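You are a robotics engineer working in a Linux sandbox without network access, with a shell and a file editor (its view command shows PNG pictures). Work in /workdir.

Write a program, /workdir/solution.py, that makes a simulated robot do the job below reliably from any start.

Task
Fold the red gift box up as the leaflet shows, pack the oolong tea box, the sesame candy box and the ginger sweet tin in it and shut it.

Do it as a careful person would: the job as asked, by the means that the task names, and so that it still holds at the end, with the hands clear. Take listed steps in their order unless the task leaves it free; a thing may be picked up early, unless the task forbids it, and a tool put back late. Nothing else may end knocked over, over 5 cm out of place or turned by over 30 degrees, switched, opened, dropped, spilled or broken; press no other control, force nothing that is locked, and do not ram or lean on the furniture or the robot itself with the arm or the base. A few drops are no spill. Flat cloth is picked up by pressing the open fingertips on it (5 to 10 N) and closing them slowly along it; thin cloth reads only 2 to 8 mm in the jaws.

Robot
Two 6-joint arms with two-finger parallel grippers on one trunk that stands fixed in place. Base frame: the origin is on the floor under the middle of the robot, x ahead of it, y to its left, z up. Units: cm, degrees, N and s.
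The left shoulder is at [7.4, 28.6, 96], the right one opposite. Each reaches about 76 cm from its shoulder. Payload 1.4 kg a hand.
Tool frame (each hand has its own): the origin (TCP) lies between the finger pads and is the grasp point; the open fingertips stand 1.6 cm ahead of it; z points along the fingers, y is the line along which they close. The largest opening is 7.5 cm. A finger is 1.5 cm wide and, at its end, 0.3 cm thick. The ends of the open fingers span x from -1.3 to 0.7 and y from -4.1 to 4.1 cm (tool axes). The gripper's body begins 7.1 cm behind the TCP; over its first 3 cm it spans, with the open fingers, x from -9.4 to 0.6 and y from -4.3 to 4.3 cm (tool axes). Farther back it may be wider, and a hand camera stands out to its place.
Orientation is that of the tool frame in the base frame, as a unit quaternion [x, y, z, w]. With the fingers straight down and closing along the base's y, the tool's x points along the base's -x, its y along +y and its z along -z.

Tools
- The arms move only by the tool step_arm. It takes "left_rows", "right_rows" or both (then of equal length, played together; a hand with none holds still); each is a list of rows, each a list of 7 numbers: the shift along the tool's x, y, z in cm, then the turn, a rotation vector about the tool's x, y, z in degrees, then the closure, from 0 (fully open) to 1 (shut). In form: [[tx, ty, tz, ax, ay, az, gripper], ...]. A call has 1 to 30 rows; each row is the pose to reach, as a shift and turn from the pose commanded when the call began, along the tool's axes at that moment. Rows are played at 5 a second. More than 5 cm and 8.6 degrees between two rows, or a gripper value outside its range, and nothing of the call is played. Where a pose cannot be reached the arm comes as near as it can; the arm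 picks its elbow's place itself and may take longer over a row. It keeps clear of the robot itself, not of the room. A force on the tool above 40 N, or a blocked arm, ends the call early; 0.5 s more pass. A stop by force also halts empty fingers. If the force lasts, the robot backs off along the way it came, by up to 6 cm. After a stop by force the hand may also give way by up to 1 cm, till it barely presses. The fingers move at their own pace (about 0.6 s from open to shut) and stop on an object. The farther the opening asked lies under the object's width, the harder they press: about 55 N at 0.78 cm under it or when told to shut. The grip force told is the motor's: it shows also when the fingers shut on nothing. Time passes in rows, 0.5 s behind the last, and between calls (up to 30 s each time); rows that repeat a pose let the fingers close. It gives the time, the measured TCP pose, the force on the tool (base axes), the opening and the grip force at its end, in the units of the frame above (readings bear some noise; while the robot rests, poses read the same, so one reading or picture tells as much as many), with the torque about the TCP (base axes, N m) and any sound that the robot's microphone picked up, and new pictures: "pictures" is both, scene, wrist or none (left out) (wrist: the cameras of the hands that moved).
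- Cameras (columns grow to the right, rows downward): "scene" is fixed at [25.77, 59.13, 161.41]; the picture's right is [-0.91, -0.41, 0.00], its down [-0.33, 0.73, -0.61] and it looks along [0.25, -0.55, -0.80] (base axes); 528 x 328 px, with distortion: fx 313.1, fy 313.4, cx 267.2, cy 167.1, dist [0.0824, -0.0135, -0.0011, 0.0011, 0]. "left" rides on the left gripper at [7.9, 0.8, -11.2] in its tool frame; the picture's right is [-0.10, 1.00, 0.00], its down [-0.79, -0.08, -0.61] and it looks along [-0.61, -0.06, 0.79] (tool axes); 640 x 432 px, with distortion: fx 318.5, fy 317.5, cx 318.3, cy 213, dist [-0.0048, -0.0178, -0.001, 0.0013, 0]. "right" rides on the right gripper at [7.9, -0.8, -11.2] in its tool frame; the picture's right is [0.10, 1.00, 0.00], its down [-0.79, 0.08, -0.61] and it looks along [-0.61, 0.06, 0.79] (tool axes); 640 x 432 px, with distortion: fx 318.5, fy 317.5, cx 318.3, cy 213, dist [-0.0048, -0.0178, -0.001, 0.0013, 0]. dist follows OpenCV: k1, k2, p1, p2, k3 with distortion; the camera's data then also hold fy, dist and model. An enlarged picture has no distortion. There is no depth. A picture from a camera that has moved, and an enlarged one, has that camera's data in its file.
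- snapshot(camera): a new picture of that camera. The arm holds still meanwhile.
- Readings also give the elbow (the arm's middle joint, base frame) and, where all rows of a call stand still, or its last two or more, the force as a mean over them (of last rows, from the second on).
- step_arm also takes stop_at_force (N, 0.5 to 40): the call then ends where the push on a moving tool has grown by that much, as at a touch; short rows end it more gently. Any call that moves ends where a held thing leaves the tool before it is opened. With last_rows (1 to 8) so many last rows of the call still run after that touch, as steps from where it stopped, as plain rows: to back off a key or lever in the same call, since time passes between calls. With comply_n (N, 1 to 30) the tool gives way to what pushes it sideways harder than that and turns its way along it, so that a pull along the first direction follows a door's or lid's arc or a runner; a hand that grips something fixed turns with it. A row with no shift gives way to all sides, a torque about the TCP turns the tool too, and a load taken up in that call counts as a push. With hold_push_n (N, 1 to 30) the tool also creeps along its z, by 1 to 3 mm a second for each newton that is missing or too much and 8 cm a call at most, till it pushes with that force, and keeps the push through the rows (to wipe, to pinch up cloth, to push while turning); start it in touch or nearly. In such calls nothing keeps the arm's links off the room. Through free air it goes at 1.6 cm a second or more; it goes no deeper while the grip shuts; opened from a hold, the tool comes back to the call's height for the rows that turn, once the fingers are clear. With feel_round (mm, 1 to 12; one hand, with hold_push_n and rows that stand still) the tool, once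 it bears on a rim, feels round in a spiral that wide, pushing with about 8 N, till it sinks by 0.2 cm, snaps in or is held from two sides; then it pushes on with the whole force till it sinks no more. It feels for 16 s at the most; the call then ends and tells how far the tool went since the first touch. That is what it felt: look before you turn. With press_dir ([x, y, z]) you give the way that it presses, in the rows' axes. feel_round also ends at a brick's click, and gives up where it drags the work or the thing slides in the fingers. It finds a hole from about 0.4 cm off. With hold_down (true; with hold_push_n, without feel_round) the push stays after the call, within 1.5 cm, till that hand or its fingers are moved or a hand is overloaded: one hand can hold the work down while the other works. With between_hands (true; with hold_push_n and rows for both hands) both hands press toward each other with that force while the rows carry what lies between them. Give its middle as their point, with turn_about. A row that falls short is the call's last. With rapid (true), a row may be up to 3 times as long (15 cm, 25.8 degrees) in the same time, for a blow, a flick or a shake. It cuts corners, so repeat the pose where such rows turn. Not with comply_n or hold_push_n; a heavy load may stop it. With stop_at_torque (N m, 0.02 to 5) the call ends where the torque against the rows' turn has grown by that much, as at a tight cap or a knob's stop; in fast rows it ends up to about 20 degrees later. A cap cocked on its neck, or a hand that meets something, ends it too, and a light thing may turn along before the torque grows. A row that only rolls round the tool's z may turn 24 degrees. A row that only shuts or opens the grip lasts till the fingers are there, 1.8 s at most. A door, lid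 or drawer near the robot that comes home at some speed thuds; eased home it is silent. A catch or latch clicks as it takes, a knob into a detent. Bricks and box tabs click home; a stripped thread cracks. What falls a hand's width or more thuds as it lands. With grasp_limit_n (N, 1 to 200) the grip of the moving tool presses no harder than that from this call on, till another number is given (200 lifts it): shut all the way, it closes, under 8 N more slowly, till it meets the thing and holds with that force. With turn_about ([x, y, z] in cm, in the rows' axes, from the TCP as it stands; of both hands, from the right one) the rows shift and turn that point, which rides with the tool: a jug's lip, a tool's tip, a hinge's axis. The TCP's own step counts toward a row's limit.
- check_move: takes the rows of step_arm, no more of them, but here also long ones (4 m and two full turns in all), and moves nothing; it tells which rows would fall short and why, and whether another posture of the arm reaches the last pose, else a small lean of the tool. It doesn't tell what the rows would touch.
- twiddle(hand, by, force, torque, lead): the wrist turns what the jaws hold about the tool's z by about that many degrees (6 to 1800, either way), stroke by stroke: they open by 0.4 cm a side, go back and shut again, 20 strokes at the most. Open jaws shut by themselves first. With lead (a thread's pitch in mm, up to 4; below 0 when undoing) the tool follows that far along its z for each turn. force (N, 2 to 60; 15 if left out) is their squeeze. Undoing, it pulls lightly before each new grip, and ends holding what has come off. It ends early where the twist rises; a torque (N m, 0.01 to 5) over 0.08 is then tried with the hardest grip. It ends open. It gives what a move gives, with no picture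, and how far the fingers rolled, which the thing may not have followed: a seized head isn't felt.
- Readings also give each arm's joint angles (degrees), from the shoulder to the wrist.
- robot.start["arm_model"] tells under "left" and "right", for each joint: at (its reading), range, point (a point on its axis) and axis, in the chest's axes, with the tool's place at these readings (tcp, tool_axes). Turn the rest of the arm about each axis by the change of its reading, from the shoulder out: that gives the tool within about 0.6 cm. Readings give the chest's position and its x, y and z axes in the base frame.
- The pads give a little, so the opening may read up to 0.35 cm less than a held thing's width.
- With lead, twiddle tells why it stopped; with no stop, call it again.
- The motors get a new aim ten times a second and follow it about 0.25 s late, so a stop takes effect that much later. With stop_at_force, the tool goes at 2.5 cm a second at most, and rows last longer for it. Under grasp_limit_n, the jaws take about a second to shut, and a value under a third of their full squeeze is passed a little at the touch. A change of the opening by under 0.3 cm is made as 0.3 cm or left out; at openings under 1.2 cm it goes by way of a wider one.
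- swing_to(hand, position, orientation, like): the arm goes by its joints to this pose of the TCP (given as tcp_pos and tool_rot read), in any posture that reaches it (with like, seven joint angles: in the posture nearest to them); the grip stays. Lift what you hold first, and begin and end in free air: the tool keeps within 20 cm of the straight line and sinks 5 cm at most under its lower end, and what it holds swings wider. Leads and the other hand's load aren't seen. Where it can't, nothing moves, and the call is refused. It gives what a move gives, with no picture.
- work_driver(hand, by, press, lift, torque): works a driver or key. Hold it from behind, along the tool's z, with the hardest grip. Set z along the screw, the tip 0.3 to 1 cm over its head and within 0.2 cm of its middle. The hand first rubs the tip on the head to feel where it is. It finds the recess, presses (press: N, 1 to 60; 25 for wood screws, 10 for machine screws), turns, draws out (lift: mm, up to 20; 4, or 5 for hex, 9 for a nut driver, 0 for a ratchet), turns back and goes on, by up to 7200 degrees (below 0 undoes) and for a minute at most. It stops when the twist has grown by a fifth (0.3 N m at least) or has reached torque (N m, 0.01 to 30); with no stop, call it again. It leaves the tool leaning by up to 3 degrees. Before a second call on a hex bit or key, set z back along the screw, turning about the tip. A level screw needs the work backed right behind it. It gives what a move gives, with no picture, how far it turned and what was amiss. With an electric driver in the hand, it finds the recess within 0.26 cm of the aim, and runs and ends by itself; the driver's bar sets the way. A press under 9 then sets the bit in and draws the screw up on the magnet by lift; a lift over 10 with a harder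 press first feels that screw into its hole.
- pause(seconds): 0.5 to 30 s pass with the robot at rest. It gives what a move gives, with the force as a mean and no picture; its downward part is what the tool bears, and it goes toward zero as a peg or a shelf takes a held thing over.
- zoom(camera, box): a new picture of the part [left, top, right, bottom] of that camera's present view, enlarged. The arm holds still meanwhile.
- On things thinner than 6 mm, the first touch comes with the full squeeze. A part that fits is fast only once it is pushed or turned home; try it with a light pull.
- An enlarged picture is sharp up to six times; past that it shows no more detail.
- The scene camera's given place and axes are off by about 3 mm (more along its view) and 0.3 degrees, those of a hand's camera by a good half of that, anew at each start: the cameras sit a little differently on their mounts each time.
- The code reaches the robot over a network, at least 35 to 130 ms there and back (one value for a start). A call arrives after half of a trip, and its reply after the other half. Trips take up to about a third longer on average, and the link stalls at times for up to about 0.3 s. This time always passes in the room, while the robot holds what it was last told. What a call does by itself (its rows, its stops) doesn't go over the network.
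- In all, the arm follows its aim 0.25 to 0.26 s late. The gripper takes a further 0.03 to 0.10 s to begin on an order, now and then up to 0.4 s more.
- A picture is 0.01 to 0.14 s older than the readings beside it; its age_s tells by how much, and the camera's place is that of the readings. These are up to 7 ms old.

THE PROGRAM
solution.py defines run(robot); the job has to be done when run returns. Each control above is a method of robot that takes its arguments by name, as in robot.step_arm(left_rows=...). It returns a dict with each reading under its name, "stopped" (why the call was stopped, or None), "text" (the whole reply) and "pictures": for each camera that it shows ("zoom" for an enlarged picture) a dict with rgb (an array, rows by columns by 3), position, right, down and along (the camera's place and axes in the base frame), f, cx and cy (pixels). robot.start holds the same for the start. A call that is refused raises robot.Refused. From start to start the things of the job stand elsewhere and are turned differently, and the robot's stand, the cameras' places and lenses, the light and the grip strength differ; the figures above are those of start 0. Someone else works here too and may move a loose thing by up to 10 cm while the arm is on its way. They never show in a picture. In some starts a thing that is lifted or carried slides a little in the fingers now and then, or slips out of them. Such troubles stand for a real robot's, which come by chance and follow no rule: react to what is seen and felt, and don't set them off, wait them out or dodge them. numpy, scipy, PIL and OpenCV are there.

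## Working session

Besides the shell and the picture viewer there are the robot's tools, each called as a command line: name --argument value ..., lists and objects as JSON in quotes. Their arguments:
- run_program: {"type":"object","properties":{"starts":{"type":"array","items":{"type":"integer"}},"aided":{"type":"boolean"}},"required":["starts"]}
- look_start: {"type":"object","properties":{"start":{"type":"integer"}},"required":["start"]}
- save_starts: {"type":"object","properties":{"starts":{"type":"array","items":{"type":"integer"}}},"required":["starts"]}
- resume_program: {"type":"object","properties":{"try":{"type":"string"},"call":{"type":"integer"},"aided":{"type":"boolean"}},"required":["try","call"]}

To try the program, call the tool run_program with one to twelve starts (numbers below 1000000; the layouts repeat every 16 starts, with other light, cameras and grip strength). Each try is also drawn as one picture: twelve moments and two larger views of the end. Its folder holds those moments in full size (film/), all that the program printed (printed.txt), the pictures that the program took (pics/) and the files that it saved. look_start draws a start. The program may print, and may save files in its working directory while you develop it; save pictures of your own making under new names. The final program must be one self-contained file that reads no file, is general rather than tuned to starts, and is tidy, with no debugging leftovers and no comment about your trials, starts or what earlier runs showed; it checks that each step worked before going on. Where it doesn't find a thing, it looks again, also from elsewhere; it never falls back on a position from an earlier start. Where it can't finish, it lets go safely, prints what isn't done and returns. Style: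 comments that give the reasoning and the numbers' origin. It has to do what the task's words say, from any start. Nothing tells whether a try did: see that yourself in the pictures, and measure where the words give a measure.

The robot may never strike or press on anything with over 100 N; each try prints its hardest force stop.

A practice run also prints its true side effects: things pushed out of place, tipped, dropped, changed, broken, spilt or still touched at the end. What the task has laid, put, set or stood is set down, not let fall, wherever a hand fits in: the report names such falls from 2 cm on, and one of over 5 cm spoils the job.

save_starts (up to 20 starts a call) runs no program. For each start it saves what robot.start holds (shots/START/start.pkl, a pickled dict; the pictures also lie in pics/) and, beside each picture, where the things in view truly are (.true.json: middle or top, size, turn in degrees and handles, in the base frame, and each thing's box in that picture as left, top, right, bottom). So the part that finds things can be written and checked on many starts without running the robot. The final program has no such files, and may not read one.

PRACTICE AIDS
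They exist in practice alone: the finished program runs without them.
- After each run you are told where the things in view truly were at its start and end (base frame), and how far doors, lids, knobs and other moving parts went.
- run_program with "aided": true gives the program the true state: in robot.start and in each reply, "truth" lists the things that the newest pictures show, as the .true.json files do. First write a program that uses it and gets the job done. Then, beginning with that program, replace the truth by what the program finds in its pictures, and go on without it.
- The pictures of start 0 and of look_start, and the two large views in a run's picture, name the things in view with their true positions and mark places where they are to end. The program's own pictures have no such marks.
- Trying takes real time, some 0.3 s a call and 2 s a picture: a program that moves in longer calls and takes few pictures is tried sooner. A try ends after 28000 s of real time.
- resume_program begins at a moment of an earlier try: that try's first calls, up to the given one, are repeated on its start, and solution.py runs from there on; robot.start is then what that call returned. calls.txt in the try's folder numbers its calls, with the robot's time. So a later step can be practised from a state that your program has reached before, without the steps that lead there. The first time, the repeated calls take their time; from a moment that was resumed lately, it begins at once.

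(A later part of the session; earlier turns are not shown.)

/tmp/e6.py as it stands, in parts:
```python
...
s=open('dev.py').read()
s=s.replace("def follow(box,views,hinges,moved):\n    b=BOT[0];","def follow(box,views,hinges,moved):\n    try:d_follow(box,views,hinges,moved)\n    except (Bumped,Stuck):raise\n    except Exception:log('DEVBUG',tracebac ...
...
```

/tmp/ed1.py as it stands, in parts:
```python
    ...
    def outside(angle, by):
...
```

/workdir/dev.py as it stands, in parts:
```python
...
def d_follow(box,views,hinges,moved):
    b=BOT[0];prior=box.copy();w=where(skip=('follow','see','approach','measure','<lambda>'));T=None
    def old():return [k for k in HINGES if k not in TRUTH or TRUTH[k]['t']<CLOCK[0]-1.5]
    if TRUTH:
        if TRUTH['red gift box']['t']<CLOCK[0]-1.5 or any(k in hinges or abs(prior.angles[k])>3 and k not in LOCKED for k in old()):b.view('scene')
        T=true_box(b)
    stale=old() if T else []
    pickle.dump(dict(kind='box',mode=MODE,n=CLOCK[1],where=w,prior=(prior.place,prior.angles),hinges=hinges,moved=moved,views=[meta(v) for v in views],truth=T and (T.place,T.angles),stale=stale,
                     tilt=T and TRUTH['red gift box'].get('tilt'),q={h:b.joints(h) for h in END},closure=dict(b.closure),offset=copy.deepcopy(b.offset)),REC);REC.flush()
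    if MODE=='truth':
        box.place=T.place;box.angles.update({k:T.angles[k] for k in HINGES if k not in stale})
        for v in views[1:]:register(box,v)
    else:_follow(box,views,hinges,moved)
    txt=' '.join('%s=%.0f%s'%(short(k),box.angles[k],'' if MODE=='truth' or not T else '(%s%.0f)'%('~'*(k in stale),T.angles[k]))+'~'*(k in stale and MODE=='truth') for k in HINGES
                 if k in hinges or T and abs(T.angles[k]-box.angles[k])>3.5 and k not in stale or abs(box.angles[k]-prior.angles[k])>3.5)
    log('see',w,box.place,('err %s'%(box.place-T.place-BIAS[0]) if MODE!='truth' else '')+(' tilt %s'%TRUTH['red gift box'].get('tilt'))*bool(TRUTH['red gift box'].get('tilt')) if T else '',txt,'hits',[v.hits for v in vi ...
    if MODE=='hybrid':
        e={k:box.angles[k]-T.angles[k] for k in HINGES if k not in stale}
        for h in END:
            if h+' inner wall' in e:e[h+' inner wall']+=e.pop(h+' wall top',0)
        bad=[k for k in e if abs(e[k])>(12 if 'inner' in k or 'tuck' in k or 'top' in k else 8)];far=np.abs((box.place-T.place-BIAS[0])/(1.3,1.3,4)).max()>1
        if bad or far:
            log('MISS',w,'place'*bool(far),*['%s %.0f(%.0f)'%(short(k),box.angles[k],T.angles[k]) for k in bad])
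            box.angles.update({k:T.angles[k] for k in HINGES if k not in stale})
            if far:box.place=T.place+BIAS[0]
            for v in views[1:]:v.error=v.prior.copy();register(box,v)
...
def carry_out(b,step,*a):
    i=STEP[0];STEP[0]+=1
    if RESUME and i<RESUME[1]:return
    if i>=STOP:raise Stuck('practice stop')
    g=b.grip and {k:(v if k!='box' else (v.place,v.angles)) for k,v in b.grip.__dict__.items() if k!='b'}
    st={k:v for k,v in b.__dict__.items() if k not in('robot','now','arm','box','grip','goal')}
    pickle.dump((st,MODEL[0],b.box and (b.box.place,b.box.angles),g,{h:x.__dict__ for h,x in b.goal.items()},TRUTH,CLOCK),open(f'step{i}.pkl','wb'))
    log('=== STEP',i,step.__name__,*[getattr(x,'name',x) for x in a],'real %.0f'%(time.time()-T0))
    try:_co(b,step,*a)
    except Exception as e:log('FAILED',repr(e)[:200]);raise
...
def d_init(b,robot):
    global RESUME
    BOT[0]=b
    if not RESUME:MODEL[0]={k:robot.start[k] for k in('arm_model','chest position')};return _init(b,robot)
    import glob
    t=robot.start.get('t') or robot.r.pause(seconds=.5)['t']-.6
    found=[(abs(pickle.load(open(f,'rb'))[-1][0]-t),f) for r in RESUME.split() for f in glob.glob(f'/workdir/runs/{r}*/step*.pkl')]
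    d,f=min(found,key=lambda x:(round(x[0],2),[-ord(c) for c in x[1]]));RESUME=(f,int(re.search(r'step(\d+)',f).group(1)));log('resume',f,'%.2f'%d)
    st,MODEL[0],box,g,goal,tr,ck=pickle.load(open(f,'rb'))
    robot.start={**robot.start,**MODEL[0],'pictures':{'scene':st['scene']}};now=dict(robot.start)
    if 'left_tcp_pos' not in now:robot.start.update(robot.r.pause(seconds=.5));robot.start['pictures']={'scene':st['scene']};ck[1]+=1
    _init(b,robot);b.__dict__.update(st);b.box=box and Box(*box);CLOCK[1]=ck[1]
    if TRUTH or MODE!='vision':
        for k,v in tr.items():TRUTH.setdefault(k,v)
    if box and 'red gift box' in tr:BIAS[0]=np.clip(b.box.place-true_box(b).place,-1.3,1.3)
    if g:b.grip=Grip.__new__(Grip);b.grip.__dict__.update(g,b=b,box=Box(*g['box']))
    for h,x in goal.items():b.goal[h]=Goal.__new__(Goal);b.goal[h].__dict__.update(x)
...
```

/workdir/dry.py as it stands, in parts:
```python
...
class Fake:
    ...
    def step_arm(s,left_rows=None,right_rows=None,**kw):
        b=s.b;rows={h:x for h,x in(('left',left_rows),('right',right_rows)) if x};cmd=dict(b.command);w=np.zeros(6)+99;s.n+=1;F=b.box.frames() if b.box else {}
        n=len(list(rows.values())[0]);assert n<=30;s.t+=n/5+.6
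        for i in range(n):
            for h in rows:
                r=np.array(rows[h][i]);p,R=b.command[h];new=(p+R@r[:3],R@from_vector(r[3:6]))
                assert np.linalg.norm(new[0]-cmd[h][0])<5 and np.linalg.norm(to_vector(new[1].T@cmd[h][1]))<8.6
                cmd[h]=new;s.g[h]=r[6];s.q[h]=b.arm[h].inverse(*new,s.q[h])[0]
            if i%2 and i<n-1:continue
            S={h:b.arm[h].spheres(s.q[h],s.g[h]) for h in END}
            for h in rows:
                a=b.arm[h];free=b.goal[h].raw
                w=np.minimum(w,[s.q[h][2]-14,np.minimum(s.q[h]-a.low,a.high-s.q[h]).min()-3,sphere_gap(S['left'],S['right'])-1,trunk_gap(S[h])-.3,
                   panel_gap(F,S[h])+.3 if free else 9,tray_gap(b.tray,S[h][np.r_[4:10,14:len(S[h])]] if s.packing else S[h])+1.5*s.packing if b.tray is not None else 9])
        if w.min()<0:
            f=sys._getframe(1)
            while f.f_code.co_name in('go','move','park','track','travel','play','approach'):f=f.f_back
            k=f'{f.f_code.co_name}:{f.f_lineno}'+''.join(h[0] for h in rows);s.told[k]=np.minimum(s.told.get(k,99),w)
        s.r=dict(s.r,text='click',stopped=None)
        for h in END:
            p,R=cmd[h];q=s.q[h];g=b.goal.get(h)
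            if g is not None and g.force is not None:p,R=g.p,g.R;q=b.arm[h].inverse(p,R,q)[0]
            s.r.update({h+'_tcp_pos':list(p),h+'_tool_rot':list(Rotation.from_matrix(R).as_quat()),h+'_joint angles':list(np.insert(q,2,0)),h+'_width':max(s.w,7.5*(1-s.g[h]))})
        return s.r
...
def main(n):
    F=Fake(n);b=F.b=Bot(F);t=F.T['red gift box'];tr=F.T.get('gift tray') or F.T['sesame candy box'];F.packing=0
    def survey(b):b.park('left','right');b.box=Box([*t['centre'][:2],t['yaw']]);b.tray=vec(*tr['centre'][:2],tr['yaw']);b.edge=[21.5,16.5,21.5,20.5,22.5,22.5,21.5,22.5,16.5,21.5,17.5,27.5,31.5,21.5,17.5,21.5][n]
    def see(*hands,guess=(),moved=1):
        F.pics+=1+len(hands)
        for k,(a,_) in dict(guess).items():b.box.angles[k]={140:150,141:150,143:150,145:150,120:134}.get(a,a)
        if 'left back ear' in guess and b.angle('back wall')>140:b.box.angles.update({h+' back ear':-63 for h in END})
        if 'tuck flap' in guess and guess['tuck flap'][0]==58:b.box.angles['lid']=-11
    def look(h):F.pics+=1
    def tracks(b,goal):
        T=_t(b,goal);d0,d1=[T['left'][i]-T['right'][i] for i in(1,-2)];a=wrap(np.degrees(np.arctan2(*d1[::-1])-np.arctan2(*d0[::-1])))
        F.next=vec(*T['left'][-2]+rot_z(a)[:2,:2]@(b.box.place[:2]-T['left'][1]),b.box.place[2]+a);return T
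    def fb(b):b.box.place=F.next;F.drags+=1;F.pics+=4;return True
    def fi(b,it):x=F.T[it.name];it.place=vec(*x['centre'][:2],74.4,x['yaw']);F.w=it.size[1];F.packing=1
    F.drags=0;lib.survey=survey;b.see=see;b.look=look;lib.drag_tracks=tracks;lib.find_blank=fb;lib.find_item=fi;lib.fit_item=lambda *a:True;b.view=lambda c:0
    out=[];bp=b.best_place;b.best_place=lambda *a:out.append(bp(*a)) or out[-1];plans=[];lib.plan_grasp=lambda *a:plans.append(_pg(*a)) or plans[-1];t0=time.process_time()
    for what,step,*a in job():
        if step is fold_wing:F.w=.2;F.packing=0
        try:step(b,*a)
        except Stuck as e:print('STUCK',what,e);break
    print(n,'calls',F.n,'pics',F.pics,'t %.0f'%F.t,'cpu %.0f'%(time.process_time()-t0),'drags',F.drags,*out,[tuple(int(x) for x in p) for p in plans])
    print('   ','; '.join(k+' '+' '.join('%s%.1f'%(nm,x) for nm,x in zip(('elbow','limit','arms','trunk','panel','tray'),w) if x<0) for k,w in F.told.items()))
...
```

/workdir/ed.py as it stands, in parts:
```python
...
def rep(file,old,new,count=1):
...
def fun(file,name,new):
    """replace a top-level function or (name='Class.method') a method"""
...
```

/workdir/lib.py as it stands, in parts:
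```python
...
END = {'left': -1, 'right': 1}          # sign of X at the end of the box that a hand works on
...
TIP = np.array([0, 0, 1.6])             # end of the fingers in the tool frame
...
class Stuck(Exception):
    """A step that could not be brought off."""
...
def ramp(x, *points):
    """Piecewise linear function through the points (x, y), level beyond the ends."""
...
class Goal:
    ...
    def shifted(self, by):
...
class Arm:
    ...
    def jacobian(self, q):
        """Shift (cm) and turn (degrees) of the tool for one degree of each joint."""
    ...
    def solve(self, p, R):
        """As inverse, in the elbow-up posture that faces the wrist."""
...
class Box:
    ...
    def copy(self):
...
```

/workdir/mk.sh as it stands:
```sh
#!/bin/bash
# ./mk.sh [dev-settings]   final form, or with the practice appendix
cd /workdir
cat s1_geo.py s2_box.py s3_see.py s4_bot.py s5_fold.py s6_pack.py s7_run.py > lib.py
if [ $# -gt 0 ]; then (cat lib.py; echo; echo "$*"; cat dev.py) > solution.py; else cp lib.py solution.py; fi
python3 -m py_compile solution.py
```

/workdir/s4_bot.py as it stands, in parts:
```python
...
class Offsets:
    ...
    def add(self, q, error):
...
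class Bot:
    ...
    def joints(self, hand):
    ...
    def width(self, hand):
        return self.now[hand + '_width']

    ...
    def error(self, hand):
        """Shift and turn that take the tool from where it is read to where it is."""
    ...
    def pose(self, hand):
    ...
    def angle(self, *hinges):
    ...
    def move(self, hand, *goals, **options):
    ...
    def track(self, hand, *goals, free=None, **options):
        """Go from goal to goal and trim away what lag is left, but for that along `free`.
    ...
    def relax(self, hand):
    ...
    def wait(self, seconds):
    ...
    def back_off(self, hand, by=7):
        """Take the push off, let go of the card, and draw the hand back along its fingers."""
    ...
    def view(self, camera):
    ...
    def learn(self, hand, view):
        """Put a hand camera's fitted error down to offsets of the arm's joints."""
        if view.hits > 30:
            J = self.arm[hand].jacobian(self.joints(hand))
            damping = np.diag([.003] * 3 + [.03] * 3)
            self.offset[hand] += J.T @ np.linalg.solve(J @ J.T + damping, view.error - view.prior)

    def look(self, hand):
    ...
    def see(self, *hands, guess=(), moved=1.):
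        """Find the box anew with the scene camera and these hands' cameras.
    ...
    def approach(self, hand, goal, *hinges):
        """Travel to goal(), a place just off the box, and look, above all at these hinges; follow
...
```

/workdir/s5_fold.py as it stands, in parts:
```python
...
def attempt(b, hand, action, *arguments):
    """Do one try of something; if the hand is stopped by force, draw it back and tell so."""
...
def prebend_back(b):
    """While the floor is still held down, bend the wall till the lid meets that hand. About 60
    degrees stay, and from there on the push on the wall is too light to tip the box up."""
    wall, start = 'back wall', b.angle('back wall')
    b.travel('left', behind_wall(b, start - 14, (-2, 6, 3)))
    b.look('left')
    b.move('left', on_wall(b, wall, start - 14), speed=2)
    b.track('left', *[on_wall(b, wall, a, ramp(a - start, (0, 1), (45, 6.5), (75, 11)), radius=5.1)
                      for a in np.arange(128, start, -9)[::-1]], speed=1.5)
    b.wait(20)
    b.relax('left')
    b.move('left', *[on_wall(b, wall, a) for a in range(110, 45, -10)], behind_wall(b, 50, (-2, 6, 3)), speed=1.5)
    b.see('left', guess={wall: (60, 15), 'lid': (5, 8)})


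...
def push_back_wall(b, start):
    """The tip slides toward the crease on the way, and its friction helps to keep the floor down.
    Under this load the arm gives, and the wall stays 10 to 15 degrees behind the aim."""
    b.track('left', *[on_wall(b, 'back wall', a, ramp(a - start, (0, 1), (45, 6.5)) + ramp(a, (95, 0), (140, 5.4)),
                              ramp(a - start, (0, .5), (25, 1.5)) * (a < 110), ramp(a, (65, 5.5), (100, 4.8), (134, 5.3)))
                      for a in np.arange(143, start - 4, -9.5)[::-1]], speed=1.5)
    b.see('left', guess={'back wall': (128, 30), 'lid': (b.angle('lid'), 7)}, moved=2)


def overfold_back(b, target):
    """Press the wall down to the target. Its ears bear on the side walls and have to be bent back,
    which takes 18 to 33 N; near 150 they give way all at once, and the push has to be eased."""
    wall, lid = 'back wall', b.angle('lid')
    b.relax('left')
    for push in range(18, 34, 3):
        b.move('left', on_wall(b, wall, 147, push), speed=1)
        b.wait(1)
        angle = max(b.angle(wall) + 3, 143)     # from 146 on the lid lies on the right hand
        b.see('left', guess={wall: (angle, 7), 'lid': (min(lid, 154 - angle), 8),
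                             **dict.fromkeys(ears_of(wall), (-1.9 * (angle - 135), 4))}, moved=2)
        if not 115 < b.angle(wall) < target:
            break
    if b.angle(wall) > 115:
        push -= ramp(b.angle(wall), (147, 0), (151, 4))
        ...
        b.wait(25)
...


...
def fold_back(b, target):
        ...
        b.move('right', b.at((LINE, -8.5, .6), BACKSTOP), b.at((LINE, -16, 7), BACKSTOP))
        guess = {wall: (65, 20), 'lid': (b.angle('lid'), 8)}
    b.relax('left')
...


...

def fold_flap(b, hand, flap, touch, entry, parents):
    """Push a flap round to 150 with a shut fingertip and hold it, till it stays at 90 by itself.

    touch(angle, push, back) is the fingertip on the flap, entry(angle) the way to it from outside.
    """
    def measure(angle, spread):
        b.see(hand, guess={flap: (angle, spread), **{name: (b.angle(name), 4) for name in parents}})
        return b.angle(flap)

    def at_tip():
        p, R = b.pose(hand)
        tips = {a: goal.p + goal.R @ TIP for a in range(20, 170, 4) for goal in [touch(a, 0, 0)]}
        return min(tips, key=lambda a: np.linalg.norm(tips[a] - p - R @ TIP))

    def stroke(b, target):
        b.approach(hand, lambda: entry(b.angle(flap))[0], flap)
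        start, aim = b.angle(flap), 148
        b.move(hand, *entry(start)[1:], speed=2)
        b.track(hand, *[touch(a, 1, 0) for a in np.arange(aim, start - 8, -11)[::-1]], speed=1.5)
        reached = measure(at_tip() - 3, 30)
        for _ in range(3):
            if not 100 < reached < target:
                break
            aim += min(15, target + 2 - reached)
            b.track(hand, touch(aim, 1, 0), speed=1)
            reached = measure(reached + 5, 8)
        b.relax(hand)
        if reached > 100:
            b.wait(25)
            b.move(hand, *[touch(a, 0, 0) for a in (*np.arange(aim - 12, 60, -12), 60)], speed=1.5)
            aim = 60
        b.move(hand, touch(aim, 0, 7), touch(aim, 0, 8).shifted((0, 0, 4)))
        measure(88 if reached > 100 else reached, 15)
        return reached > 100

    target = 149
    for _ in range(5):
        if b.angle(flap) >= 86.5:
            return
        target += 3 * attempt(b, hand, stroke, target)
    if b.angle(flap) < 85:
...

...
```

```bash
cd /workdir && python3 - <<'E'
from ed import *
rep('s4_bot.py','''        """Put a hand camera's fitted error down to offsets of the arm's joints."""
        if view.hits > 30:
            J = self.arm[hand].jacobian(self.joints(hand))
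            damping = np.diag([.003] * 3 + [.03] * 3)
            self.offset[hand] += J.T @ np.linalg.solve(J @ J.T + damping, view.error - view.prior)
''','''        """Keep the error of a hand's pose that its picture has shown, if it has shown enough edges."""
        if view.hits > 30:
            self.offsets[hand].add(self.joints(hand), view.error.copy())
''')
rep('dev.py',",offset=copy.deepcopy(b.offset))",")")
rep('dev.py',"if k not in('robot','now','arm','box','grip','goal')}","if k not in('robot','now','arm','box','grip','goal','offsets')};st['seen']={h:b.offsets[h].seen for h in END}")
rep('dev.py',"CLOCK[1]=ck[1]\n","CLOCK[1]=ck[1]\n    for h in END:\n        for x in st['seen'][h]:b.offsets[h].add(*x)\n")
fun('s5_fold.py','fold_flap','''def fold_flap(b, hand, flap, touch, entry, parents):
    """Push a flap round to 150 with a shut fingertip and hold it, till it stays at 90 by itself.

    touch(angle, push, back) is the fingertip on the flap, entry(angle) the way to it from outside.
    """
    def measure(angle, spread):
        b.see(hand, guess={flap: (angle, spread), **{name: (b.angle(name), 4) for name in parents}})
        return b.angle(flap)

    def lag(goal):
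        p, R = b.pose(hand)
        return np.linalg.norm(goal.p + goal.R @ TIP - p - R @ TIP)

    def stroke(b, target, lower):
        def on(angle, push=0):
            return touch(angle, push, 0).shifted((0, 0, -lower * ramp(angle, (40, 0), (90, 1))))

        b.approach(hand, lambda: entry(b.angle(flap))[0], flap)
        b.move(hand, *entry(b.angle(flap))[1:], speed=2)
        for aim in np.arange(148, min(b.angle(flap), 100) - 8, -11)[::-1]:
            b.track(hand, on(aim, 1), speed=1.5)
            if lag(on(aim)) > 3:    # the flap has jammed, and more force would only bend its wall
                break
        reached = measure(min(range(-20, 170, 4), key=lambda a: lag(on(a))) - 3, 30)
        for _ in range(3):
            if not 100 < reached < target:
                break
            aim += min(15, target + 2 - reached)
            b.track(hand, on(aim, 1), speed=1)
            reached = measure(reached + 5, 8)
        b.relax(hand)
        if reached > 100:
            b.wait(25)
            b.move(hand, *[on(a) for a in (*np.arange(aim - 12, 60, -12), 60)], speed=1.5)
            b.move(hand, touch(60, 0, 7), touch(60, 0, 8).shifted((0, 0, 4)))
        else:
            b.back_off(hand, 8)
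        measure(88 if reached > 100 else reached, 15)
        return reached > 100

    # Only a flap that has been held overfolded is taken to stay where it is seen. A tip that has
    # slipped over its rounded corner takes it lower down the next time.
    target, lower, held = 149, 0, True
    for _ in range(6):
        if held and b.angle(flap) >= 86.5:
            return
        held = attempt(b, hand, stroke, target, lower)
        target, lower = (target + 3, lower) if held else (target, min(lower + .5, 1) * (b.angle(flap) > 45))
    if b.angle(flap) < 85:
        raise Stuck(f'the {flap} does not stay folded')
''')
rep('s5_fold.py',"b.see('left', guess={wall: (60, 15), 'lid': (5, 8)})","b.see('left', guess={wall: (62, 12), 'lid': (4, 6)})")
rep('s5_fold.py',"'lid': (b.angle('lid'), 7)}, moved=2)","'lid': (b.angle('lid'), 6)}, moved=2)")
rep('s5_fold.py',"'lid': (min(lid, 154 - angle), 8),","'lid': (min(lid, 154 - angle), 6),")
rep('s5_fold.py',"guess = {wall: (65, 20), 'lid': (b.angle('lid'), 8)}","guess = {wall: (65, 20), 'lid': (b.angle('lid'), 6)}")
rep('dry.py',"h+'_width':max(s.w,7.5*(1-s.g[h]))}","h+'_gripper_force':0,h+'_width':max(s.w,7.5*(1-s.g[h]))}")
rep('dry.py',"lib.fit_item=lambda *a:True","lib.fit_item=lambda *a,**k:True")
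rep('dry.py',"""    out=[];bp""","""    b.learn=lambda *a:0;out=[];bp""")
E
./mk.sh >/dev/null; (timeout 500 python3 dry.py 0 > d0.txt 2>&1 & timeout 500 python3 dry.py 12 > d1.txt 2>&1; wait); cut -c1-900 d0.txt d1.txt
```

```text
Traceback (most recent call last):
  File "/workdir/dry.py", line 61, in <module>
    for n in sys.argv[1:]:main(int(n))
                          ~~~~^^^^^^^^
  File "/workdir/dry.py", line 56, in main
    try:step(b,*a)
        ~~~~^^^^^^
  File "/workdir/lib.py", line 2057, in end_wall
    if attempt(b, hand, roll_side, hand, radius) and attempt(b, hand, click_side, hand):
                                                     ~~~~~~~^^^^^^^^^^^^^^^^^^^^^^^^^^^
  File "/workdir/lib.py", line 1385, in attempt
    return action(b, *arguments)
  File "/workdir/lib.py", line 1997, in click_side
    shut, heard = close_hem(b, hand)
                  ~~~~~~~~~^^^^^^^^^
  File "/workdir/lib.py", line 1981, in close_hem
    for squeeze in (25, 35, *[45] * 3, *[60] * 13) * (b.width(hand) < 4):
                   ~~~~~~~~~~~~~~~~~~~~~~~~~~~~~~~~^~~~~~~~~~~~~~~~~~~~~
TypeError: can't multiply sequence by non-int of type 'numpy.bool'
Traceback (most recent call last):
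  File "/workdir/dry.py", line 61, in <module>
    for n in sys.argv[1:]:main(int(n))
                          ~~~~^^^^^^^^
  File "/workdir/dry.py", line 56, in main
    try:step(b,*a)
        ~~~~^^^^^^
  File "/workdir/lib.py", line 2057, in end_wall
    if attempt(b, hand, roll_side, hand, radius) and attempt(b, hand, click_side, hand):
                                                     ~~~~~~~^^^^^^^^^^^^^^^^^^^^^^^^^^^
  File "/workdir/lib.py", line 1385, in attempt
    return action(b, *arguments)
  File "/workdir/lib.py", line 1997, in click_side
    shut, heard = close_hem(b, hand)
                  ~~~~~~~~~^^^^^^^^^
  File "/workdir/lib.py", line 1981, in close_hem
    for squeeze in (25, 35, *[45] * 3, *[60] * 13) * (b.width(hand) < 4):
                   ~~~~~~~~~~~~~~~~~~~~~~~~~~~~~~~~^~~~~~~~~~~~~~~~~~~~~
TypeError: can't multiply sequence by non-int of type 'numpy.bool'
```

```bash
cd /workdir && python3 - <<'E'
from ed import *
rep('s4_bot.py',"return self.now[hand + '_width']","return float(self.now[hand + '_width'])")
E
./mk.sh >/dev/null; (timeout 500 python3 dry.py 0 > d0.txt 2>&1 & timeout 500 python3 dry.py 12 > d1.txt 2>&1; wait); cut -c1-1200 d0.txt d1.txt
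```

```text
0 calls 525 pics 141 t 1237 cpu 26 drags 1 [45. 13.  0.] [ 44.  22. -88.] [ 44.5  12.5 -90. ] [  41.   12. -122.] [ 42.5  12.  -91. ] [ 42.5  12.  -91. ] [ 41.  11. -92.] [(125, 25, 0), (125, 40, 0), (90, 40, 0)]
    drag:1268lr trunk-0.2; __init__:1295l trunk-0.2; __init__:1296l trunk-0.2; carry:1329l trunk-0.1; twist_tuck:2078l limit-1.4
12 calls 548 pics 149 t 1252 cpu 28 drags 3 [45. 13.  0.] [ 44.  22. -88.] [ 44.5  12.5 -90. ] [  40.   12. -101.] [ 42.5  12.  -91. ] [ 42.5  12.  -91. ] [ 41.  11. -92.] [(194, 25, 0), (194, 40, 0), (150, 20, 0)]
    __init__:1295l trunk-0.2; __init__:1296l trunk-0.2; carry:1329l trunk-0.1; twist_tuck:2078l limit-1.3
```

```bash
cd /workdir && ./mk.sh "MODE='vision';FILM=('close_lid',);WATCH='wall top|tuck|lid'"
```

```text
(no output)
```

run_program --starts '[64,65,66,67,68,69,70,71,72,73,74,75]' --aided true

```text
start 64: the program ran to its end; ended at 1386 s after 754 calls; force stops 0; side effects: none; picture: runs/085_start64/film.png
truly, at the start (base frame, cm): red gift box middle [48.0, 7.3, 74.1], turned -5.0 degrees; oolong tea box middle [54.4, -26.2, 75.5], turned 125.0 degrees; red gift box inside top [48.1, 7.7, 74.3], turned -5.0 degrees; sesame candy box middle [48.2, -30.6, 75.3], turned 125.0 degrees; ginger sweet tin middle [41.9, -35.1, 75.3], turned 125.0 degrees; red gift box left inner wall middle [27.0, 9.4, 74.1], turned to 0.0 degrees (shut 90.0, open 0.0); red gift box left wall top middle [30.6, 9.0, 74.1], turned to 0.0 degrees (shut 90.0, open 0.0); red gift box left outer wall middle [34.4, 8.7, 74.1], turned to 0.0 degrees (shut 90.0, open 0.0); red gift box left front ear middle [34.3, -1.1, 74.1], turned to -0.0 degrees (shut 90.0, open 0.0); red gift box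 left back ear middle [36.2, 18.2, 74.1], turned to 0.0 degrees (shut 90.0, open 0.0); red gift box front wall middle [47.1, -2.4, 74.1], turned to 0.0 degrees (shut 90.0, open 0.0); red gift box back wall middle [49.0, 17.1, 74.1], turned to -0.0 degrees (shut 90.0, open 0.0); red gift box left lid wing middle [38.2, 27.9, 74.1], turned to 0.0 degrees (shut 90.0, open 0.0); gift tray middle [48.2, -30.6, 74.7], turned 125.0 degrees; red gift box lid middle [49.9, 26.7, 74.1], turned to 0.0 degrees (shut 90.0, open 0.0); red gift box right front ear middle [59.9, -3.5, 74.1], turned to -0.0 degrees (shut 90.0, open 0.0)
truly, at the end (base frame, cm): red gift box middle [40.4, 12.5, 74.1], turned -123.0 degrees; oolong tea box middle [44.2, 12.1, 75.4], turned -124.0 degrees; red gift box inside top [40.7, 12.3, 74.3], turned -123.0 degrees; sesame candy box middle [39.0, 16.0, 75.2], turned -122.0 degrees; ginger sweet tin middle [41.9, -35.1, 75.3], turned 125.0 degrees; gift tray middle [48.3, -30.6, 74.7], turned 125.0 degrees; red gift box left wall top middle [45.8, 20.9, 81.0], turned to 80.3 degrees (shut 90.0, open 0.0); red gift box left outer wall middle [46.0, 21.2, 77.6], turned to 89.7 degrees (shut 90.0, open 0.0); red gift box left inner wall middle [45.6, 20.6, 77.7], turned to 99.0 degrees (shut 90.0, open 0.0); red gift box front wall middle [35.0, 16.0, 77.5], turned to 89.4 degrees (shut 90.0, open 0.0); red gift box right lid wing middle [40.6, -1.6, 87.1], turned to -0.0 degrees (shut 90.0, open 0.0); red gift box left lid wing middle [53.4, 18.0, 87.1], turned to -0.0 degrees (shut 90.0, open 0.0); red gift box tuck flap middle [46.4, 8.6, 95.3], turned to 56.9 degrees (shut 90.0, open 0.0); red gift box lid middle [47.0, 8.2, 87.0], turned to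 -12.4 degrees (shut 90.0, open 0.0); red gift box right wall top middle [34.9, 4.1, 81.0], turned to 89.3 degrees (shut 90.0, open 0.0); red gift box right back ear middle [37.9, 2.2, 77.5], turned to 89.6 degrees (shut 90.0, open 0.0)
truly, parts that move: red gift box left inner wall turns from 90 (shut) to 0 (open) degrees: 0 at the start, 0 to 115.7 on the way, 99 at the end; red gift box left wall top turns from 90 (shut) to 0 (open) degrees: 0 at the start, 0 to 81.7 on the way, 80.3 at the end; red gift box left outer wall turns from 90 (shut) to 0 (open) degrees: 0 at the start, 0 to 90.4 on the way, 89.7 at the end; red gift box left front ear turns from 90 (shut) to 0 (open) degrees: -0 at the start, -18.1 to 151.3 on the way, 89.6 at the end; red gift box left back ear turns from 90 (shut) to 0 (open) degrees: 0 at the start, -71.6 to 156.8 on the way, 89.6 at the end; red gift box front wall turns from 90 (shut) to 0 (open) degrees: 0 at the start, 0 to 142.9 on the way, 89.4 at the end; red gift box back wall turns from 90 (shut) to 0 (open) degrees: -0 at the start, -0 to 160.3 on the way, 89.3 at the end; red gift box left lid wing turns from 90 (shut) to 0 (open) degrees: 0 at the start, 0 to 0 on the way, -0 at the end
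Giving up: the ginger sweet tin cannot be brought into the box. Not done: pack the ginger sweet tin; fold the lid's left wing; fold the lid's right wing; shut the lid.

start 65: the program ran to its end; ended at 1755 s after 1293 calls; force stops 0; side effects: none; picture: runs/085_start65/film.png
truly, at the start (base frame, cm): red gift box middle [33.3, 17.7, 74.1], turned -101.0 degrees; oolong tea box middle [49.1, -23.4, 75.5], turned 18.0 degrees; red gift box inside top [33.6, 17.6, 74.3], turned -101.0 degrees; sesame candy box middle [46.8, -16.1, 75.3], turned 18.0 degrees; ginger sweet tin middle [44.4, -8.7, 75.3], turned 18.0 degrees; red gift box right outer wall middle [30.6, 4.2, 74.1], turned to 0.0 degrees (shut 90.0, open 0.0); red gift box front wall middle [23.7, 19.6, 74.1], turned to 0.0 degrees (shut 90.0, open 0.0); red gift box right front ear middle [21.3, 6.9, 74.1], turned to -0.0 degrees (shut 90.0, open 0.0); red gift box right wall top middle [29.9, 0.5, 74.1], turned to 0.0 degrees (shut 90.0, open 0.0); red gift box back wall middle [42.9, 15.8, 74.1], turned to -0.0 degrees (shut 90.0, open 0.0); red gift box right back ear middle [40.3, 3.2, 74.1], turned to 0.0 degrees (shut 90.0, open 0.0); red gift box right inner wall middle [29.2, -3.1, 74.1], turned to 0.0 degrees (shut 90.0, open 0.0); red gift box left outer wall middle [35.9, 31.2, 74.1], turned to 0.0 degrees (shut 90.0, open 0.0); red gift box left front ear middle [26.3, 32.2, 74.1], turned to -0.0 degrees (shut 90.0, open 0.0); red gift box left back ear middle [45.2, 28.4, 74.1], turned to 0.0 degrees (shut 90.0, open 0.0); red gift box lid middle [52.3, 13.9, 74.1], turned to 0.0 degrees (shut 90.0, open 0.0)
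truly, at the end (base frame, cm): red gift box middle [43.0, 9.5, 74.1], turned -95.0 degrees; oolong tea box middle [46.7, 10.8, 75.4], turned 87.0 degrees; red gift box inside top [43.4, 9.5, 74.3], turned -95.0 degrees; sesame candy box middle [40.3, 12.1, 75.2], turned 86.0 degrees; red gift box left wall top middle [43.9, 19.5, 81.0], turned to 81.2 degrees (shut 90.0, open 0.0); red gift box left front ear middle [40.4, 19.8, 77.5], turned to 89.7 degrees (shut 90.0, open 0.0); red gift box left lid wing middle [43.4, 18.7, 80.4], turned to 89.7 degrees (shut 90.0, open 0.0); red gift box left outer wall middle [43.9, 19.8, 77.6], turned to 89.7 degrees (shut 90.0, open 0.0); red gift box left inner wall middle [43.9, 19.1, 77.7], turned to 98.1 degrees (shut 90.0, open 0.0); gift tray middle [48.1, -16.5, 74.7], turned 16.0 degrees; red gift box right lid wing middle [42.6, -2.2, 83.5], turned to -15.2 degrees (shut 90.0, open 0.0); red gift box tuck flap middle [37.2, 10.0, 81.6], turned to 101.2 degrees (shut 90.0, open 0.0); red gift box lid middle [43.5, 9.5, 82.8], turned to 72.7 degrees (shut 90.0, open 0.0); red gift box front wall middle [36.6, 10.1, 77.5], turned to 89.4 degrees (shut 90.0, open 0.0); red gift box right wall top middle [42.1, -0.5, 80.9], turned to 94.1 degrees (shut 90.0, open 0.0); red gift box right outer wall middle [42.1, -0.8, 77.6], turned to 89.6 degrees (shut 90.0, open 0.0)
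truly, parts that move: red gift box right outer wall turns from 90 (shut) to 0 (open) degrees: 0 at the start, 0 to 90.5 on the way, 89.6 at the end; red gift box front wall turns from 90 (shut) to 0 (open) degrees: 0 at the start, 0 to 142 on the way, 89.4 at the end; red gift box right front ear turns from 90 (shut) to 0 (open) degrees: -0 at the start, -14.6 to 168.5 on the way, 89.6 at the end; red gift box right wall top turns from 90 (shut) to 0 (open) degrees: 0 at the start, -0.1 to 94.3 on the way, 94.1 at the end; red gift box back wall turns from 90 (shut) to 0 (open) degrees: -0 at the start, -0 to 159.6 on the way, 89.9 at the end; red gift box right back ear turns from 90 (shut) to 0 (open) degrees: 0 at the start, -69.9 to 156.4 on the way, 89.6 at the end; red gift box right inner wall turns from 90 (shut) to 0 (open) degrees: 0 at the start, 0 to 137.6 on the way, 85.9 at the end; red gift box left outer wall turns from 90 (shut) to 0 (open) degrees: 0 at the start, 0 to 90.5 on the way, 89.7 at the end
Giving up: the lid does not stay shut. Not done: shut the lid.

start 66: the program ran to its end; ended at 1451 s after 876 calls; force stops 0; side effects: gift tray was pushed out of place; picture: runs/085_start66/film.png
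truly, at the start (base frame, cm): red gift box middle [37.0, 13.0, 74.1], turned -45.0 degrees; oolong tea box middle [40.7, -19.0, 75.5], turned -164.0 degrees; red gift box inside top [37.3, 13.3, 74.3], turned -45.0 degrees; sesame candy box middle [42.8, -26.3, 75.3], turned -164.0 degrees; ginger sweet tin middle [44.9, -33.8, 75.3], turned -164.0 degrees; red gift box front wall middle [30.1, 6.2, 74.1], turned to 0.0 degrees (shut 90.0, open 0.0); gift tray middle [42.8, -26.3, 74.7], turned -164.0 degrees; red gift box left front ear middle [21.1, 15.4, 74.1], turned to -0.0 degrees (shut 90.0, open 0.0); red gift box left outer wall middle [27.4, 22.8, 74.1], turned to 0.0 degrees (shut 90.0, open 0.0); red gift box right front ear middle [39.2, -2.9, 74.1], turned to -0.0 degrees (shut 90.0, open 0.0); red gift box back wall middle [44.0, 19.9, 74.1], turned to -0.0 degrees (shut 90.0, open 0.0); red gift box right outer wall middle [46.7, 3.3, 74.1], turned to 0.0 degrees (shut 90.0, open 0.0); red gift box left wall top middle [24.7, 25.5, 74.1], turned to 0.0 degrees (shut 90.0, open 0.0); red gift box left back ear middle [34.8, 29.0, 74.1], turned to 0.0 degrees (shut 90.0, open 0.0); red gift box right wall top middle [49.3, 0.6, 74.1], turned to 0.0 degrees (shut 90.0, open 0.0); red gift box right back ear middle [52.9, 10.7, 74.1], turned to 0.0 degrees (shut 90.0, open 0.0)
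truly, at the end (base frame, cm): red gift box middle [39.9, 12.0, 74.1], turned -122.0 degrees; oolong tea box middle [44.0, 11.9, 75.4], turned -123.0 degrees; red gift box inside top [40.3, 11.8, 74.3], turned -122.0 degrees; sesame candy box middle [39.5, 16.2, 75.2], turned -121.0 degrees; ginger sweet tin middle [46.3, -37.4, 75.3], turned 151.0 degrees; red gift box left wall top middle [45.3, 20.5, 81.0], turned to 82.6 degrees (shut 90.0, open 0.0); red gift box left outer wall middle [45.4, 20.8, 77.6], turned to 89.6 degrees (shut 90.0, open 0.0); red gift box left inner wall middle [45.1, 20.2, 77.7], turned to 96.8 degrees (shut 90.0, open 0.0); gift tray middle [51.6, -37.5, 74.7], turned -169.0 degrees; red gift box front wall middle [34.5, 15.5, 77.5], turned to 89.8 degrees (shut 90.0, open 0.0); red gift box right lid wing middle [40.9, -2.4, 86.9], turned to -0.2 degrees (shut 90.0, open 0.0); red gift box left lid wing middle [53.3, 17.5, 86.9], turned to -0.0 degrees (shut 90.0, open 0.0); red gift box tuck flap middle [47.3, 7.5, 95.2], turned to 55.3 degrees (shut 90.0, open 0.0); red gift box lid middle [47.1, 7.6, 86.9], turned to -19.6 degrees (shut 90.0, open 0.0); red gift box right wall top middle [34.6, 3.6, 80.9], turned to 90.4 degrees (shut 90.0, open 0.0); red gift box right back ear middle [37.6, 1.7, 77.4], turned to 89.6 degrees (shut 90.0, open 0.0)
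truly, parts that move: red gift box front wall turns from 90 (shut) to 0 (open) degrees: 0 at the start, 0 to 144 on the way, 89.8 at the end; red gift box left front ear turns from 90 (shut) to 0 (open) degrees: -0 at the start, -21.1 to 149.1 on the way, 89.6 at the end; red gift box left outer wall turns from 90 (shut) to 0 (open) degrees: 0 at the start, -0.1 to 90.4 on the way, 89.6 at the end; red gift box right front ear turns from 90 (shut) to 0 (open) degrees: -0 at the start, -21.1 to 157.7 on the way, 89.6 at the end; red gift box back wall turns from 90 (shut) to 0 (open) degrees: -0 at the start, -0 to 160.7 on the way, 90.5 at the end; red gift box right outer wall turns from 90 (shut) to 0 (open) degrees: 0 at the start, 0 to 90.6 on the way, 89.6 at the end; red gift box left wall top turns from 90 (shut) to 0 (open) degrees: 0 at the start, 0 to 92.5 on the way, 82.6 at the end; red gift box left back ear turns from 90 (shut) to 0 (open) degrees: 0 at the start, -73 to 154.8 on the way, 89.6 at the end
Giving up: the ginger sweet tin cannot be brought into the box. Not done: pack the ginger sweet tin; fold the lid's left wing; fold the lid's right wing; shut the lid.

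start 67: the program ran to its end; ended at 537 s after 311 calls; force stops 0; side effects: none; picture: runs/085_start67/film.png
truly, at the start (base frame, cm): red gift box middle [49.9, 13.1, 74.1], turned 10.0 degrees; oolong tea box middle [56.5, -9.6, 75.5], turned 102.0 degrees; red gift box inside top [49.8, 13.5, 74.3], turned 10.0 degrees; sesame candy box middle [49.0, -11.2, 75.3], turned 102.0 degrees; ginger sweet tin middle [41.4, -12.7, 75.3], turned 102.0 degrees; red gift box left wall top middle [32.7, 10.0, 74.1], turned to 0.0 degrees (shut 90.0, open 0.0); red gift box left inner wall middle [29.1, 9.3, 74.1], turned to 0.0 degrees (shut 90.0, open 0.0); red gift box left outer wall middle [36.4, 10.7, 74.1], turned to 0.0 degrees (shut 90.0, open 0.0); red gift box left back ear middle [35.5, 20.3, 74.1], turned to 0.0 degrees (shut 90.0, open 0.0); red gift box left front ear middle [38.9, 1.3, 74.1], turned to -0.0 degrees (shut 90.0, open 0.0); red gift box left lid wing middle [34.9, 30.2, 74.1], turned to 0.0 degrees (shut 90.0, open 0.0); red gift box back wall middle [48.1, 22.8, 74.1], turned to -0.0 degrees (shut 90.0, open 0.0); red gift box front wall middle [51.6, 3.5, 74.1], turned to 0.0 degrees (shut 90.0, open 0.0); red gift box lid middle [46.4, 32.2, 74.1], turned to 0.0 degrees (shut 90.0, open 0.0); gift tray middle [49.0, -11.2, 74.7], turned 102.0 degrees; red gift box tuck flap middle [44.8, 41.4, 74.1], turned to -0.0 degrees (shut 90.0, open 0.0)
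truly, at the end (base frame, cm): red gift box middle [34.7, 30.5, 74.2], turned -29.0 degrees; oolong tea box middle [56.5, -9.6, 75.5], turned 102.0 degrees; red gift box inside top [34.9, 30.9, 74.4], turned -29.0 degrees; sesame candy box middle [49.0, -11.2, 75.3], turned 102.0 degrees; ginger sweet tin middle [41.4, -12.7, 75.3], turned 102.0 degrees; red gift box lid middle [40.3, 40.4, 86.1], turned to -17.5 degrees (shut 90.0, open 0.0); red gift box tuck flap middle [42.6, 44.6, 94.1], turned to 3.6 degrees (shut 90.0, open 0.0); red gift box left lid wing middle [30.0, 46.3, 86.2], turned to -0.2 degrees (shut 90.0, open 0.0); red gift box back wall middle [38.2, 36.8, 77.6], turned to 75.2 degrees (shut 90.0, open 0.0); red gift box right lid wing middle [50.5, 34.7, 86.2], turned to 0.0 degrees (shut 90.0, open 0.0); red gift box front wall middle [31.1, 24.3, 77.5], turned to 77.8 degrees (shut 90.0, open 0.0); red gift box left back ear middle [27.7, 43.9, 77.1], turned to -21.7 degrees (shut 90.0, open 0.0); red gift box left front ear middle [19.8, 30.2, 77.2], turned to -10.1 degrees (shut 90.0, open 0.0); red gift box left outer wall middle [22.7, 37.3, 74.2], turned to -0.0 degrees (shut 90.0, open 0.0); red gift box left wall top middle [19.4, 39.1, 74.2], turned to -0.0 degrees (shut 90.0, open 0.0); red gift box right back ear middle [49.8, 31.6, 77.1], turned to -25.6 degrees (shut 90.0, open 0.0)
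truly, parts that move: red gift box left wall top turns from 90 (shut) to 0 (open) degrees: 0 at the start, 0 to 0 on the way, -0 at the end; red gift box left inner wall turns from 90 (shut) to 0 (open) degrees: 0 at the start, 0 to 0 on the way, -0 at the end; red gift box left outer wall turns from 90 (shut) to 0 (open) degrees: 0 at the start, 0 to 2 on the way, -0 at the end; red gift box left back ear turns from 90 (shut) to 0 (open) degrees: 0 at the start, -50.5 to 0.1 on the way, -21.7 at the end; red gift box left front ear turns from 90 (shut) to 0 (open) degrees: -0 at the start, -22.7 to -0 on the way, -10.1 at the end; red gift box left lid wing turns from 90 (shut) to 0 (open) degrees: 0 at the start, -0.2 to 0 on the way, -0.2 at the end; red gift box back wall turns from 90 (shut) to 0 (open) degrees: -0 at the start, -0 to 153.5 on the way, 75.2 at the end; red gift box front wall turns from 90 (shut) to 0 (open) degrees: 0 at the start, 0 to 144.6 on the way, 77.8 at the end
Giving up: the front wall slips out of the fingers. Not done: fold the ears in on the right; lock the side wall on the right; fold the ears in on the left; lock the side wall on the left; fold the lid's tuck flap; set the box ready for packing; pack the oolong tea box; pack the sesame candy box; pack the ginger sweet tin; fold the lid's left wing; fold the lid's right wing; shut the lid.

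start 68: the program ran to its end; ended at 1655 s after 1238 calls; force stops 0; side effects: none; picture: runs/085_start68/film.png
truly, at the start (base frame, cm): red gift box middle [36.2, 15.2, 74.1], turned -87.0 degrees; oolong tea box middle [56.4, -20.7, 75.5], turned 97.0 degrees; red gift box inside top [36.6, 15.2, 74.3], turned -87.0 degrees; sesame candy box middle [48.9, -21.7, 75.3], turned 97.0 degrees; ginger sweet tin middle [41.2, -22.7, 75.3], turned 97.0 degrees; red gift box right front ear middle [27.2, 1.8, 74.1], turned to -0.0 degrees (shut 90.0, open 0.0); red gift box front wall middle [26.4, 14.6, 74.1], turned to 0.0 degrees (shut 90.0, open 0.0); red gift box right outer wall middle [36.9, 1.4, 74.1], turned to 0.0 degrees (shut 90.0, open 0.0); red gift box right wall top middle [37.1, -2.3, 74.1], turned to 0.0 degrees (shut 90.0, open 0.0); red gift box right inner wall middle [37.3, -6.0, 74.1], turned to 0.0 degrees (shut 90.0, open 0.0); red gift box right back ear middle [46.5, 2.8, 74.1], turned to 0.0 degrees (shut 90.0, open 0.0); red gift box left front ear middle [25.8, 27.5, 74.1], turned to -0.0 degrees (shut 90.0, open 0.0); red gift box back wall middle [46.0, 15.7, 74.1], turned to -0.0 degrees (shut 90.0, open 0.0); red gift box left outer wall middle [35.5, 28.9, 74.1], turned to 0.0 degrees (shut 90.0, open 0.0); red gift box left wall top middle [35.3, 32.6, 74.1], turned to 0.0 degrees (shut 90.0, open 0.0); red gift box left back ear middle [45.2, 28.5, 74.1], turned to 0.0 degrees (shut 90.0, open 0.0)
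truly, at the end (base frame, cm): red gift box middle [49.4, 10.5, 74.1], turned -91.0 degrees; oolong tea box middle [52.9, 11.9, 75.4], turned -89.0 degrees; red gift box inside top [49.8, 10.5, 74.3], turned -91.0 degrees; sesame candy box middle [45.7, 13.1, 75.2], turned 92.0 degrees; ginger sweet tin middle [46.8, 4.5, 75.2], turned -113.0 degrees; red gift box left lid wing middle [50.0, 19.7, 84.5], turned to 91.5 degrees (shut 90.0, open 0.0); red gift box left wall top middle [49.5, 20.6, 81.0], turned to 89.1 degrees (shut 90.0, open 0.0); gift tray middle [49.9, -21.5, 74.7], turned 97.0 degrees; red gift box left outer wall middle [49.5, 20.9, 77.6], turned to 89.6 degrees (shut 90.0, open 0.0); red gift box left inner wall middle [49.5, 20.2, 77.6], turned to 90.3 degrees (shut 90.0, open 0.0); red gift box tuck flap middle [45.4, 10.6, 90.0], turned to 71.7 degrees (shut 90.0, open 0.0); red gift box front wall middle [43.0, 10.6, 77.5], turned to 89.5 degrees (shut 90.0, open 0.0); red gift box lid middle [52.0, 10.5, 86.0], turned to 35.3 degrees (shut 90.0, open 0.0); red gift box right lid wing middle [49.8, 1.5, 84.5], turned to 92.9 degrees (shut 90.0, open 0.0); red gift box right wall top middle [49.3, 0.5, 81.0], turned to 89.3 degrees (shut 90.0, open 0.0); red gift box right outer wall middle [49.3, 0.2, 77.6], turned to 89.6 degrees (shut 90.0, open 0.0)
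truly, parts that move: red gift box right front ear turns from 90 (shut) to 0 (open) degrees: -0 at the start, -17.6 to 155.1 on the way, 89.6 at the end; red gift box front wall turns from 90 (shut) to 0 (open) degrees: 0 at the start, -0.1 to 142.8 on the way, 89.5 at the end; red gift box right outer wall turns from 90 (shut) to 0 (open) degrees: 0 at the start, -2.9 to 90.4 on the way, 89.6 at the end; red gift box right wall top turns from 90 (shut) to 0 (open) degrees: 0 at the start, -0.1 to 98.9 on the way, 89.3 at the end; red gift box right inner wall turns from 90 (shut) to 0 (open) degrees: 0 at the start, 0 to 111 on the way, 90.1 at the end; red gift box right back ear turns from 90 (shut) to 0 (open) degrees: 0 at the start, -73.9 to 153.5 on the way, 89.6 at the end; red gift box left front ear turns from 90 (shut) to 0 (open) degrees: -0 at the start, -17.6 to 147.1 on the way, 89.6 at the end; red gift box back wall turns from 90 (shut) to 0 (open) degrees: -0 at the start, -0 to 160.9 on the way, 91.1 at the end
Giving up: the lid does not stay shut. Not done: shut the lid.

start 69: the program ran to its end; ended at 1786 s after 1279 calls; force stops 0; side effects: gift tray was pushed out of place; picture: runs/085_start69/film.png
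truly, at the start (base frame, cm): red gift box middle [40.8, 11.5, 74.1], turned -77.0 degrees; oolong tea box middle [40.5, -36.4, 75.5], turned 5.0 degrees; red gift box inside top [41.2, 11.6, 74.3], turned -77.0 degrees; sesame candy box middle [39.8, -28.9, 75.3], turned 5.0 degrees; ginger sweet tin middle [39.1, -21.1, 75.3], turned 5.0 degrees; red gift box front wall middle [31.3, 9.3, 74.1], turned to 0.0 degrees (shut 90.0, open 0.0); red gift box right front ear middle [34.3, -3.2, 74.1], turned to -0.0 degrees (shut 90.0, open 0.0); red gift box right outer wall middle [43.9, -1.9, 74.1], turned to 0.0 degrees (shut 90.0, open 0.0); red gift box left front ear middle [28.5, 21.8, 74.1], turned to -0.0 degrees (shut 90.0, open 0.0); red gift box right wall top middle [44.7, -5.6, 74.1], turned to 0.0 degrees (shut 90.0, open 0.0); gift tray middle [39.8, -28.9, 74.7], turned 5.0 degrees; red gift box right inner wall middle [45.6, -9.1, 74.1], turned to 0.0 degrees (shut 90.0, open 0.0); red gift box left outer wall middle [37.7, 24.9, 74.1], turned to 0.0 degrees (shut 90.0, open 0.0); red gift box back wall middle [50.3, 13.7, 74.1], turned to -0.0 degrees (shut 90.0, open 0.0); red gift box right back ear middle [53.1, 1.1, 74.1], turned to 0.0 degrees (shut 90.0, open 0.0); red gift box left wall top middle [36.8, 28.5, 74.1], turned to 0.0 degrees (shut 90.0, open 0.0)
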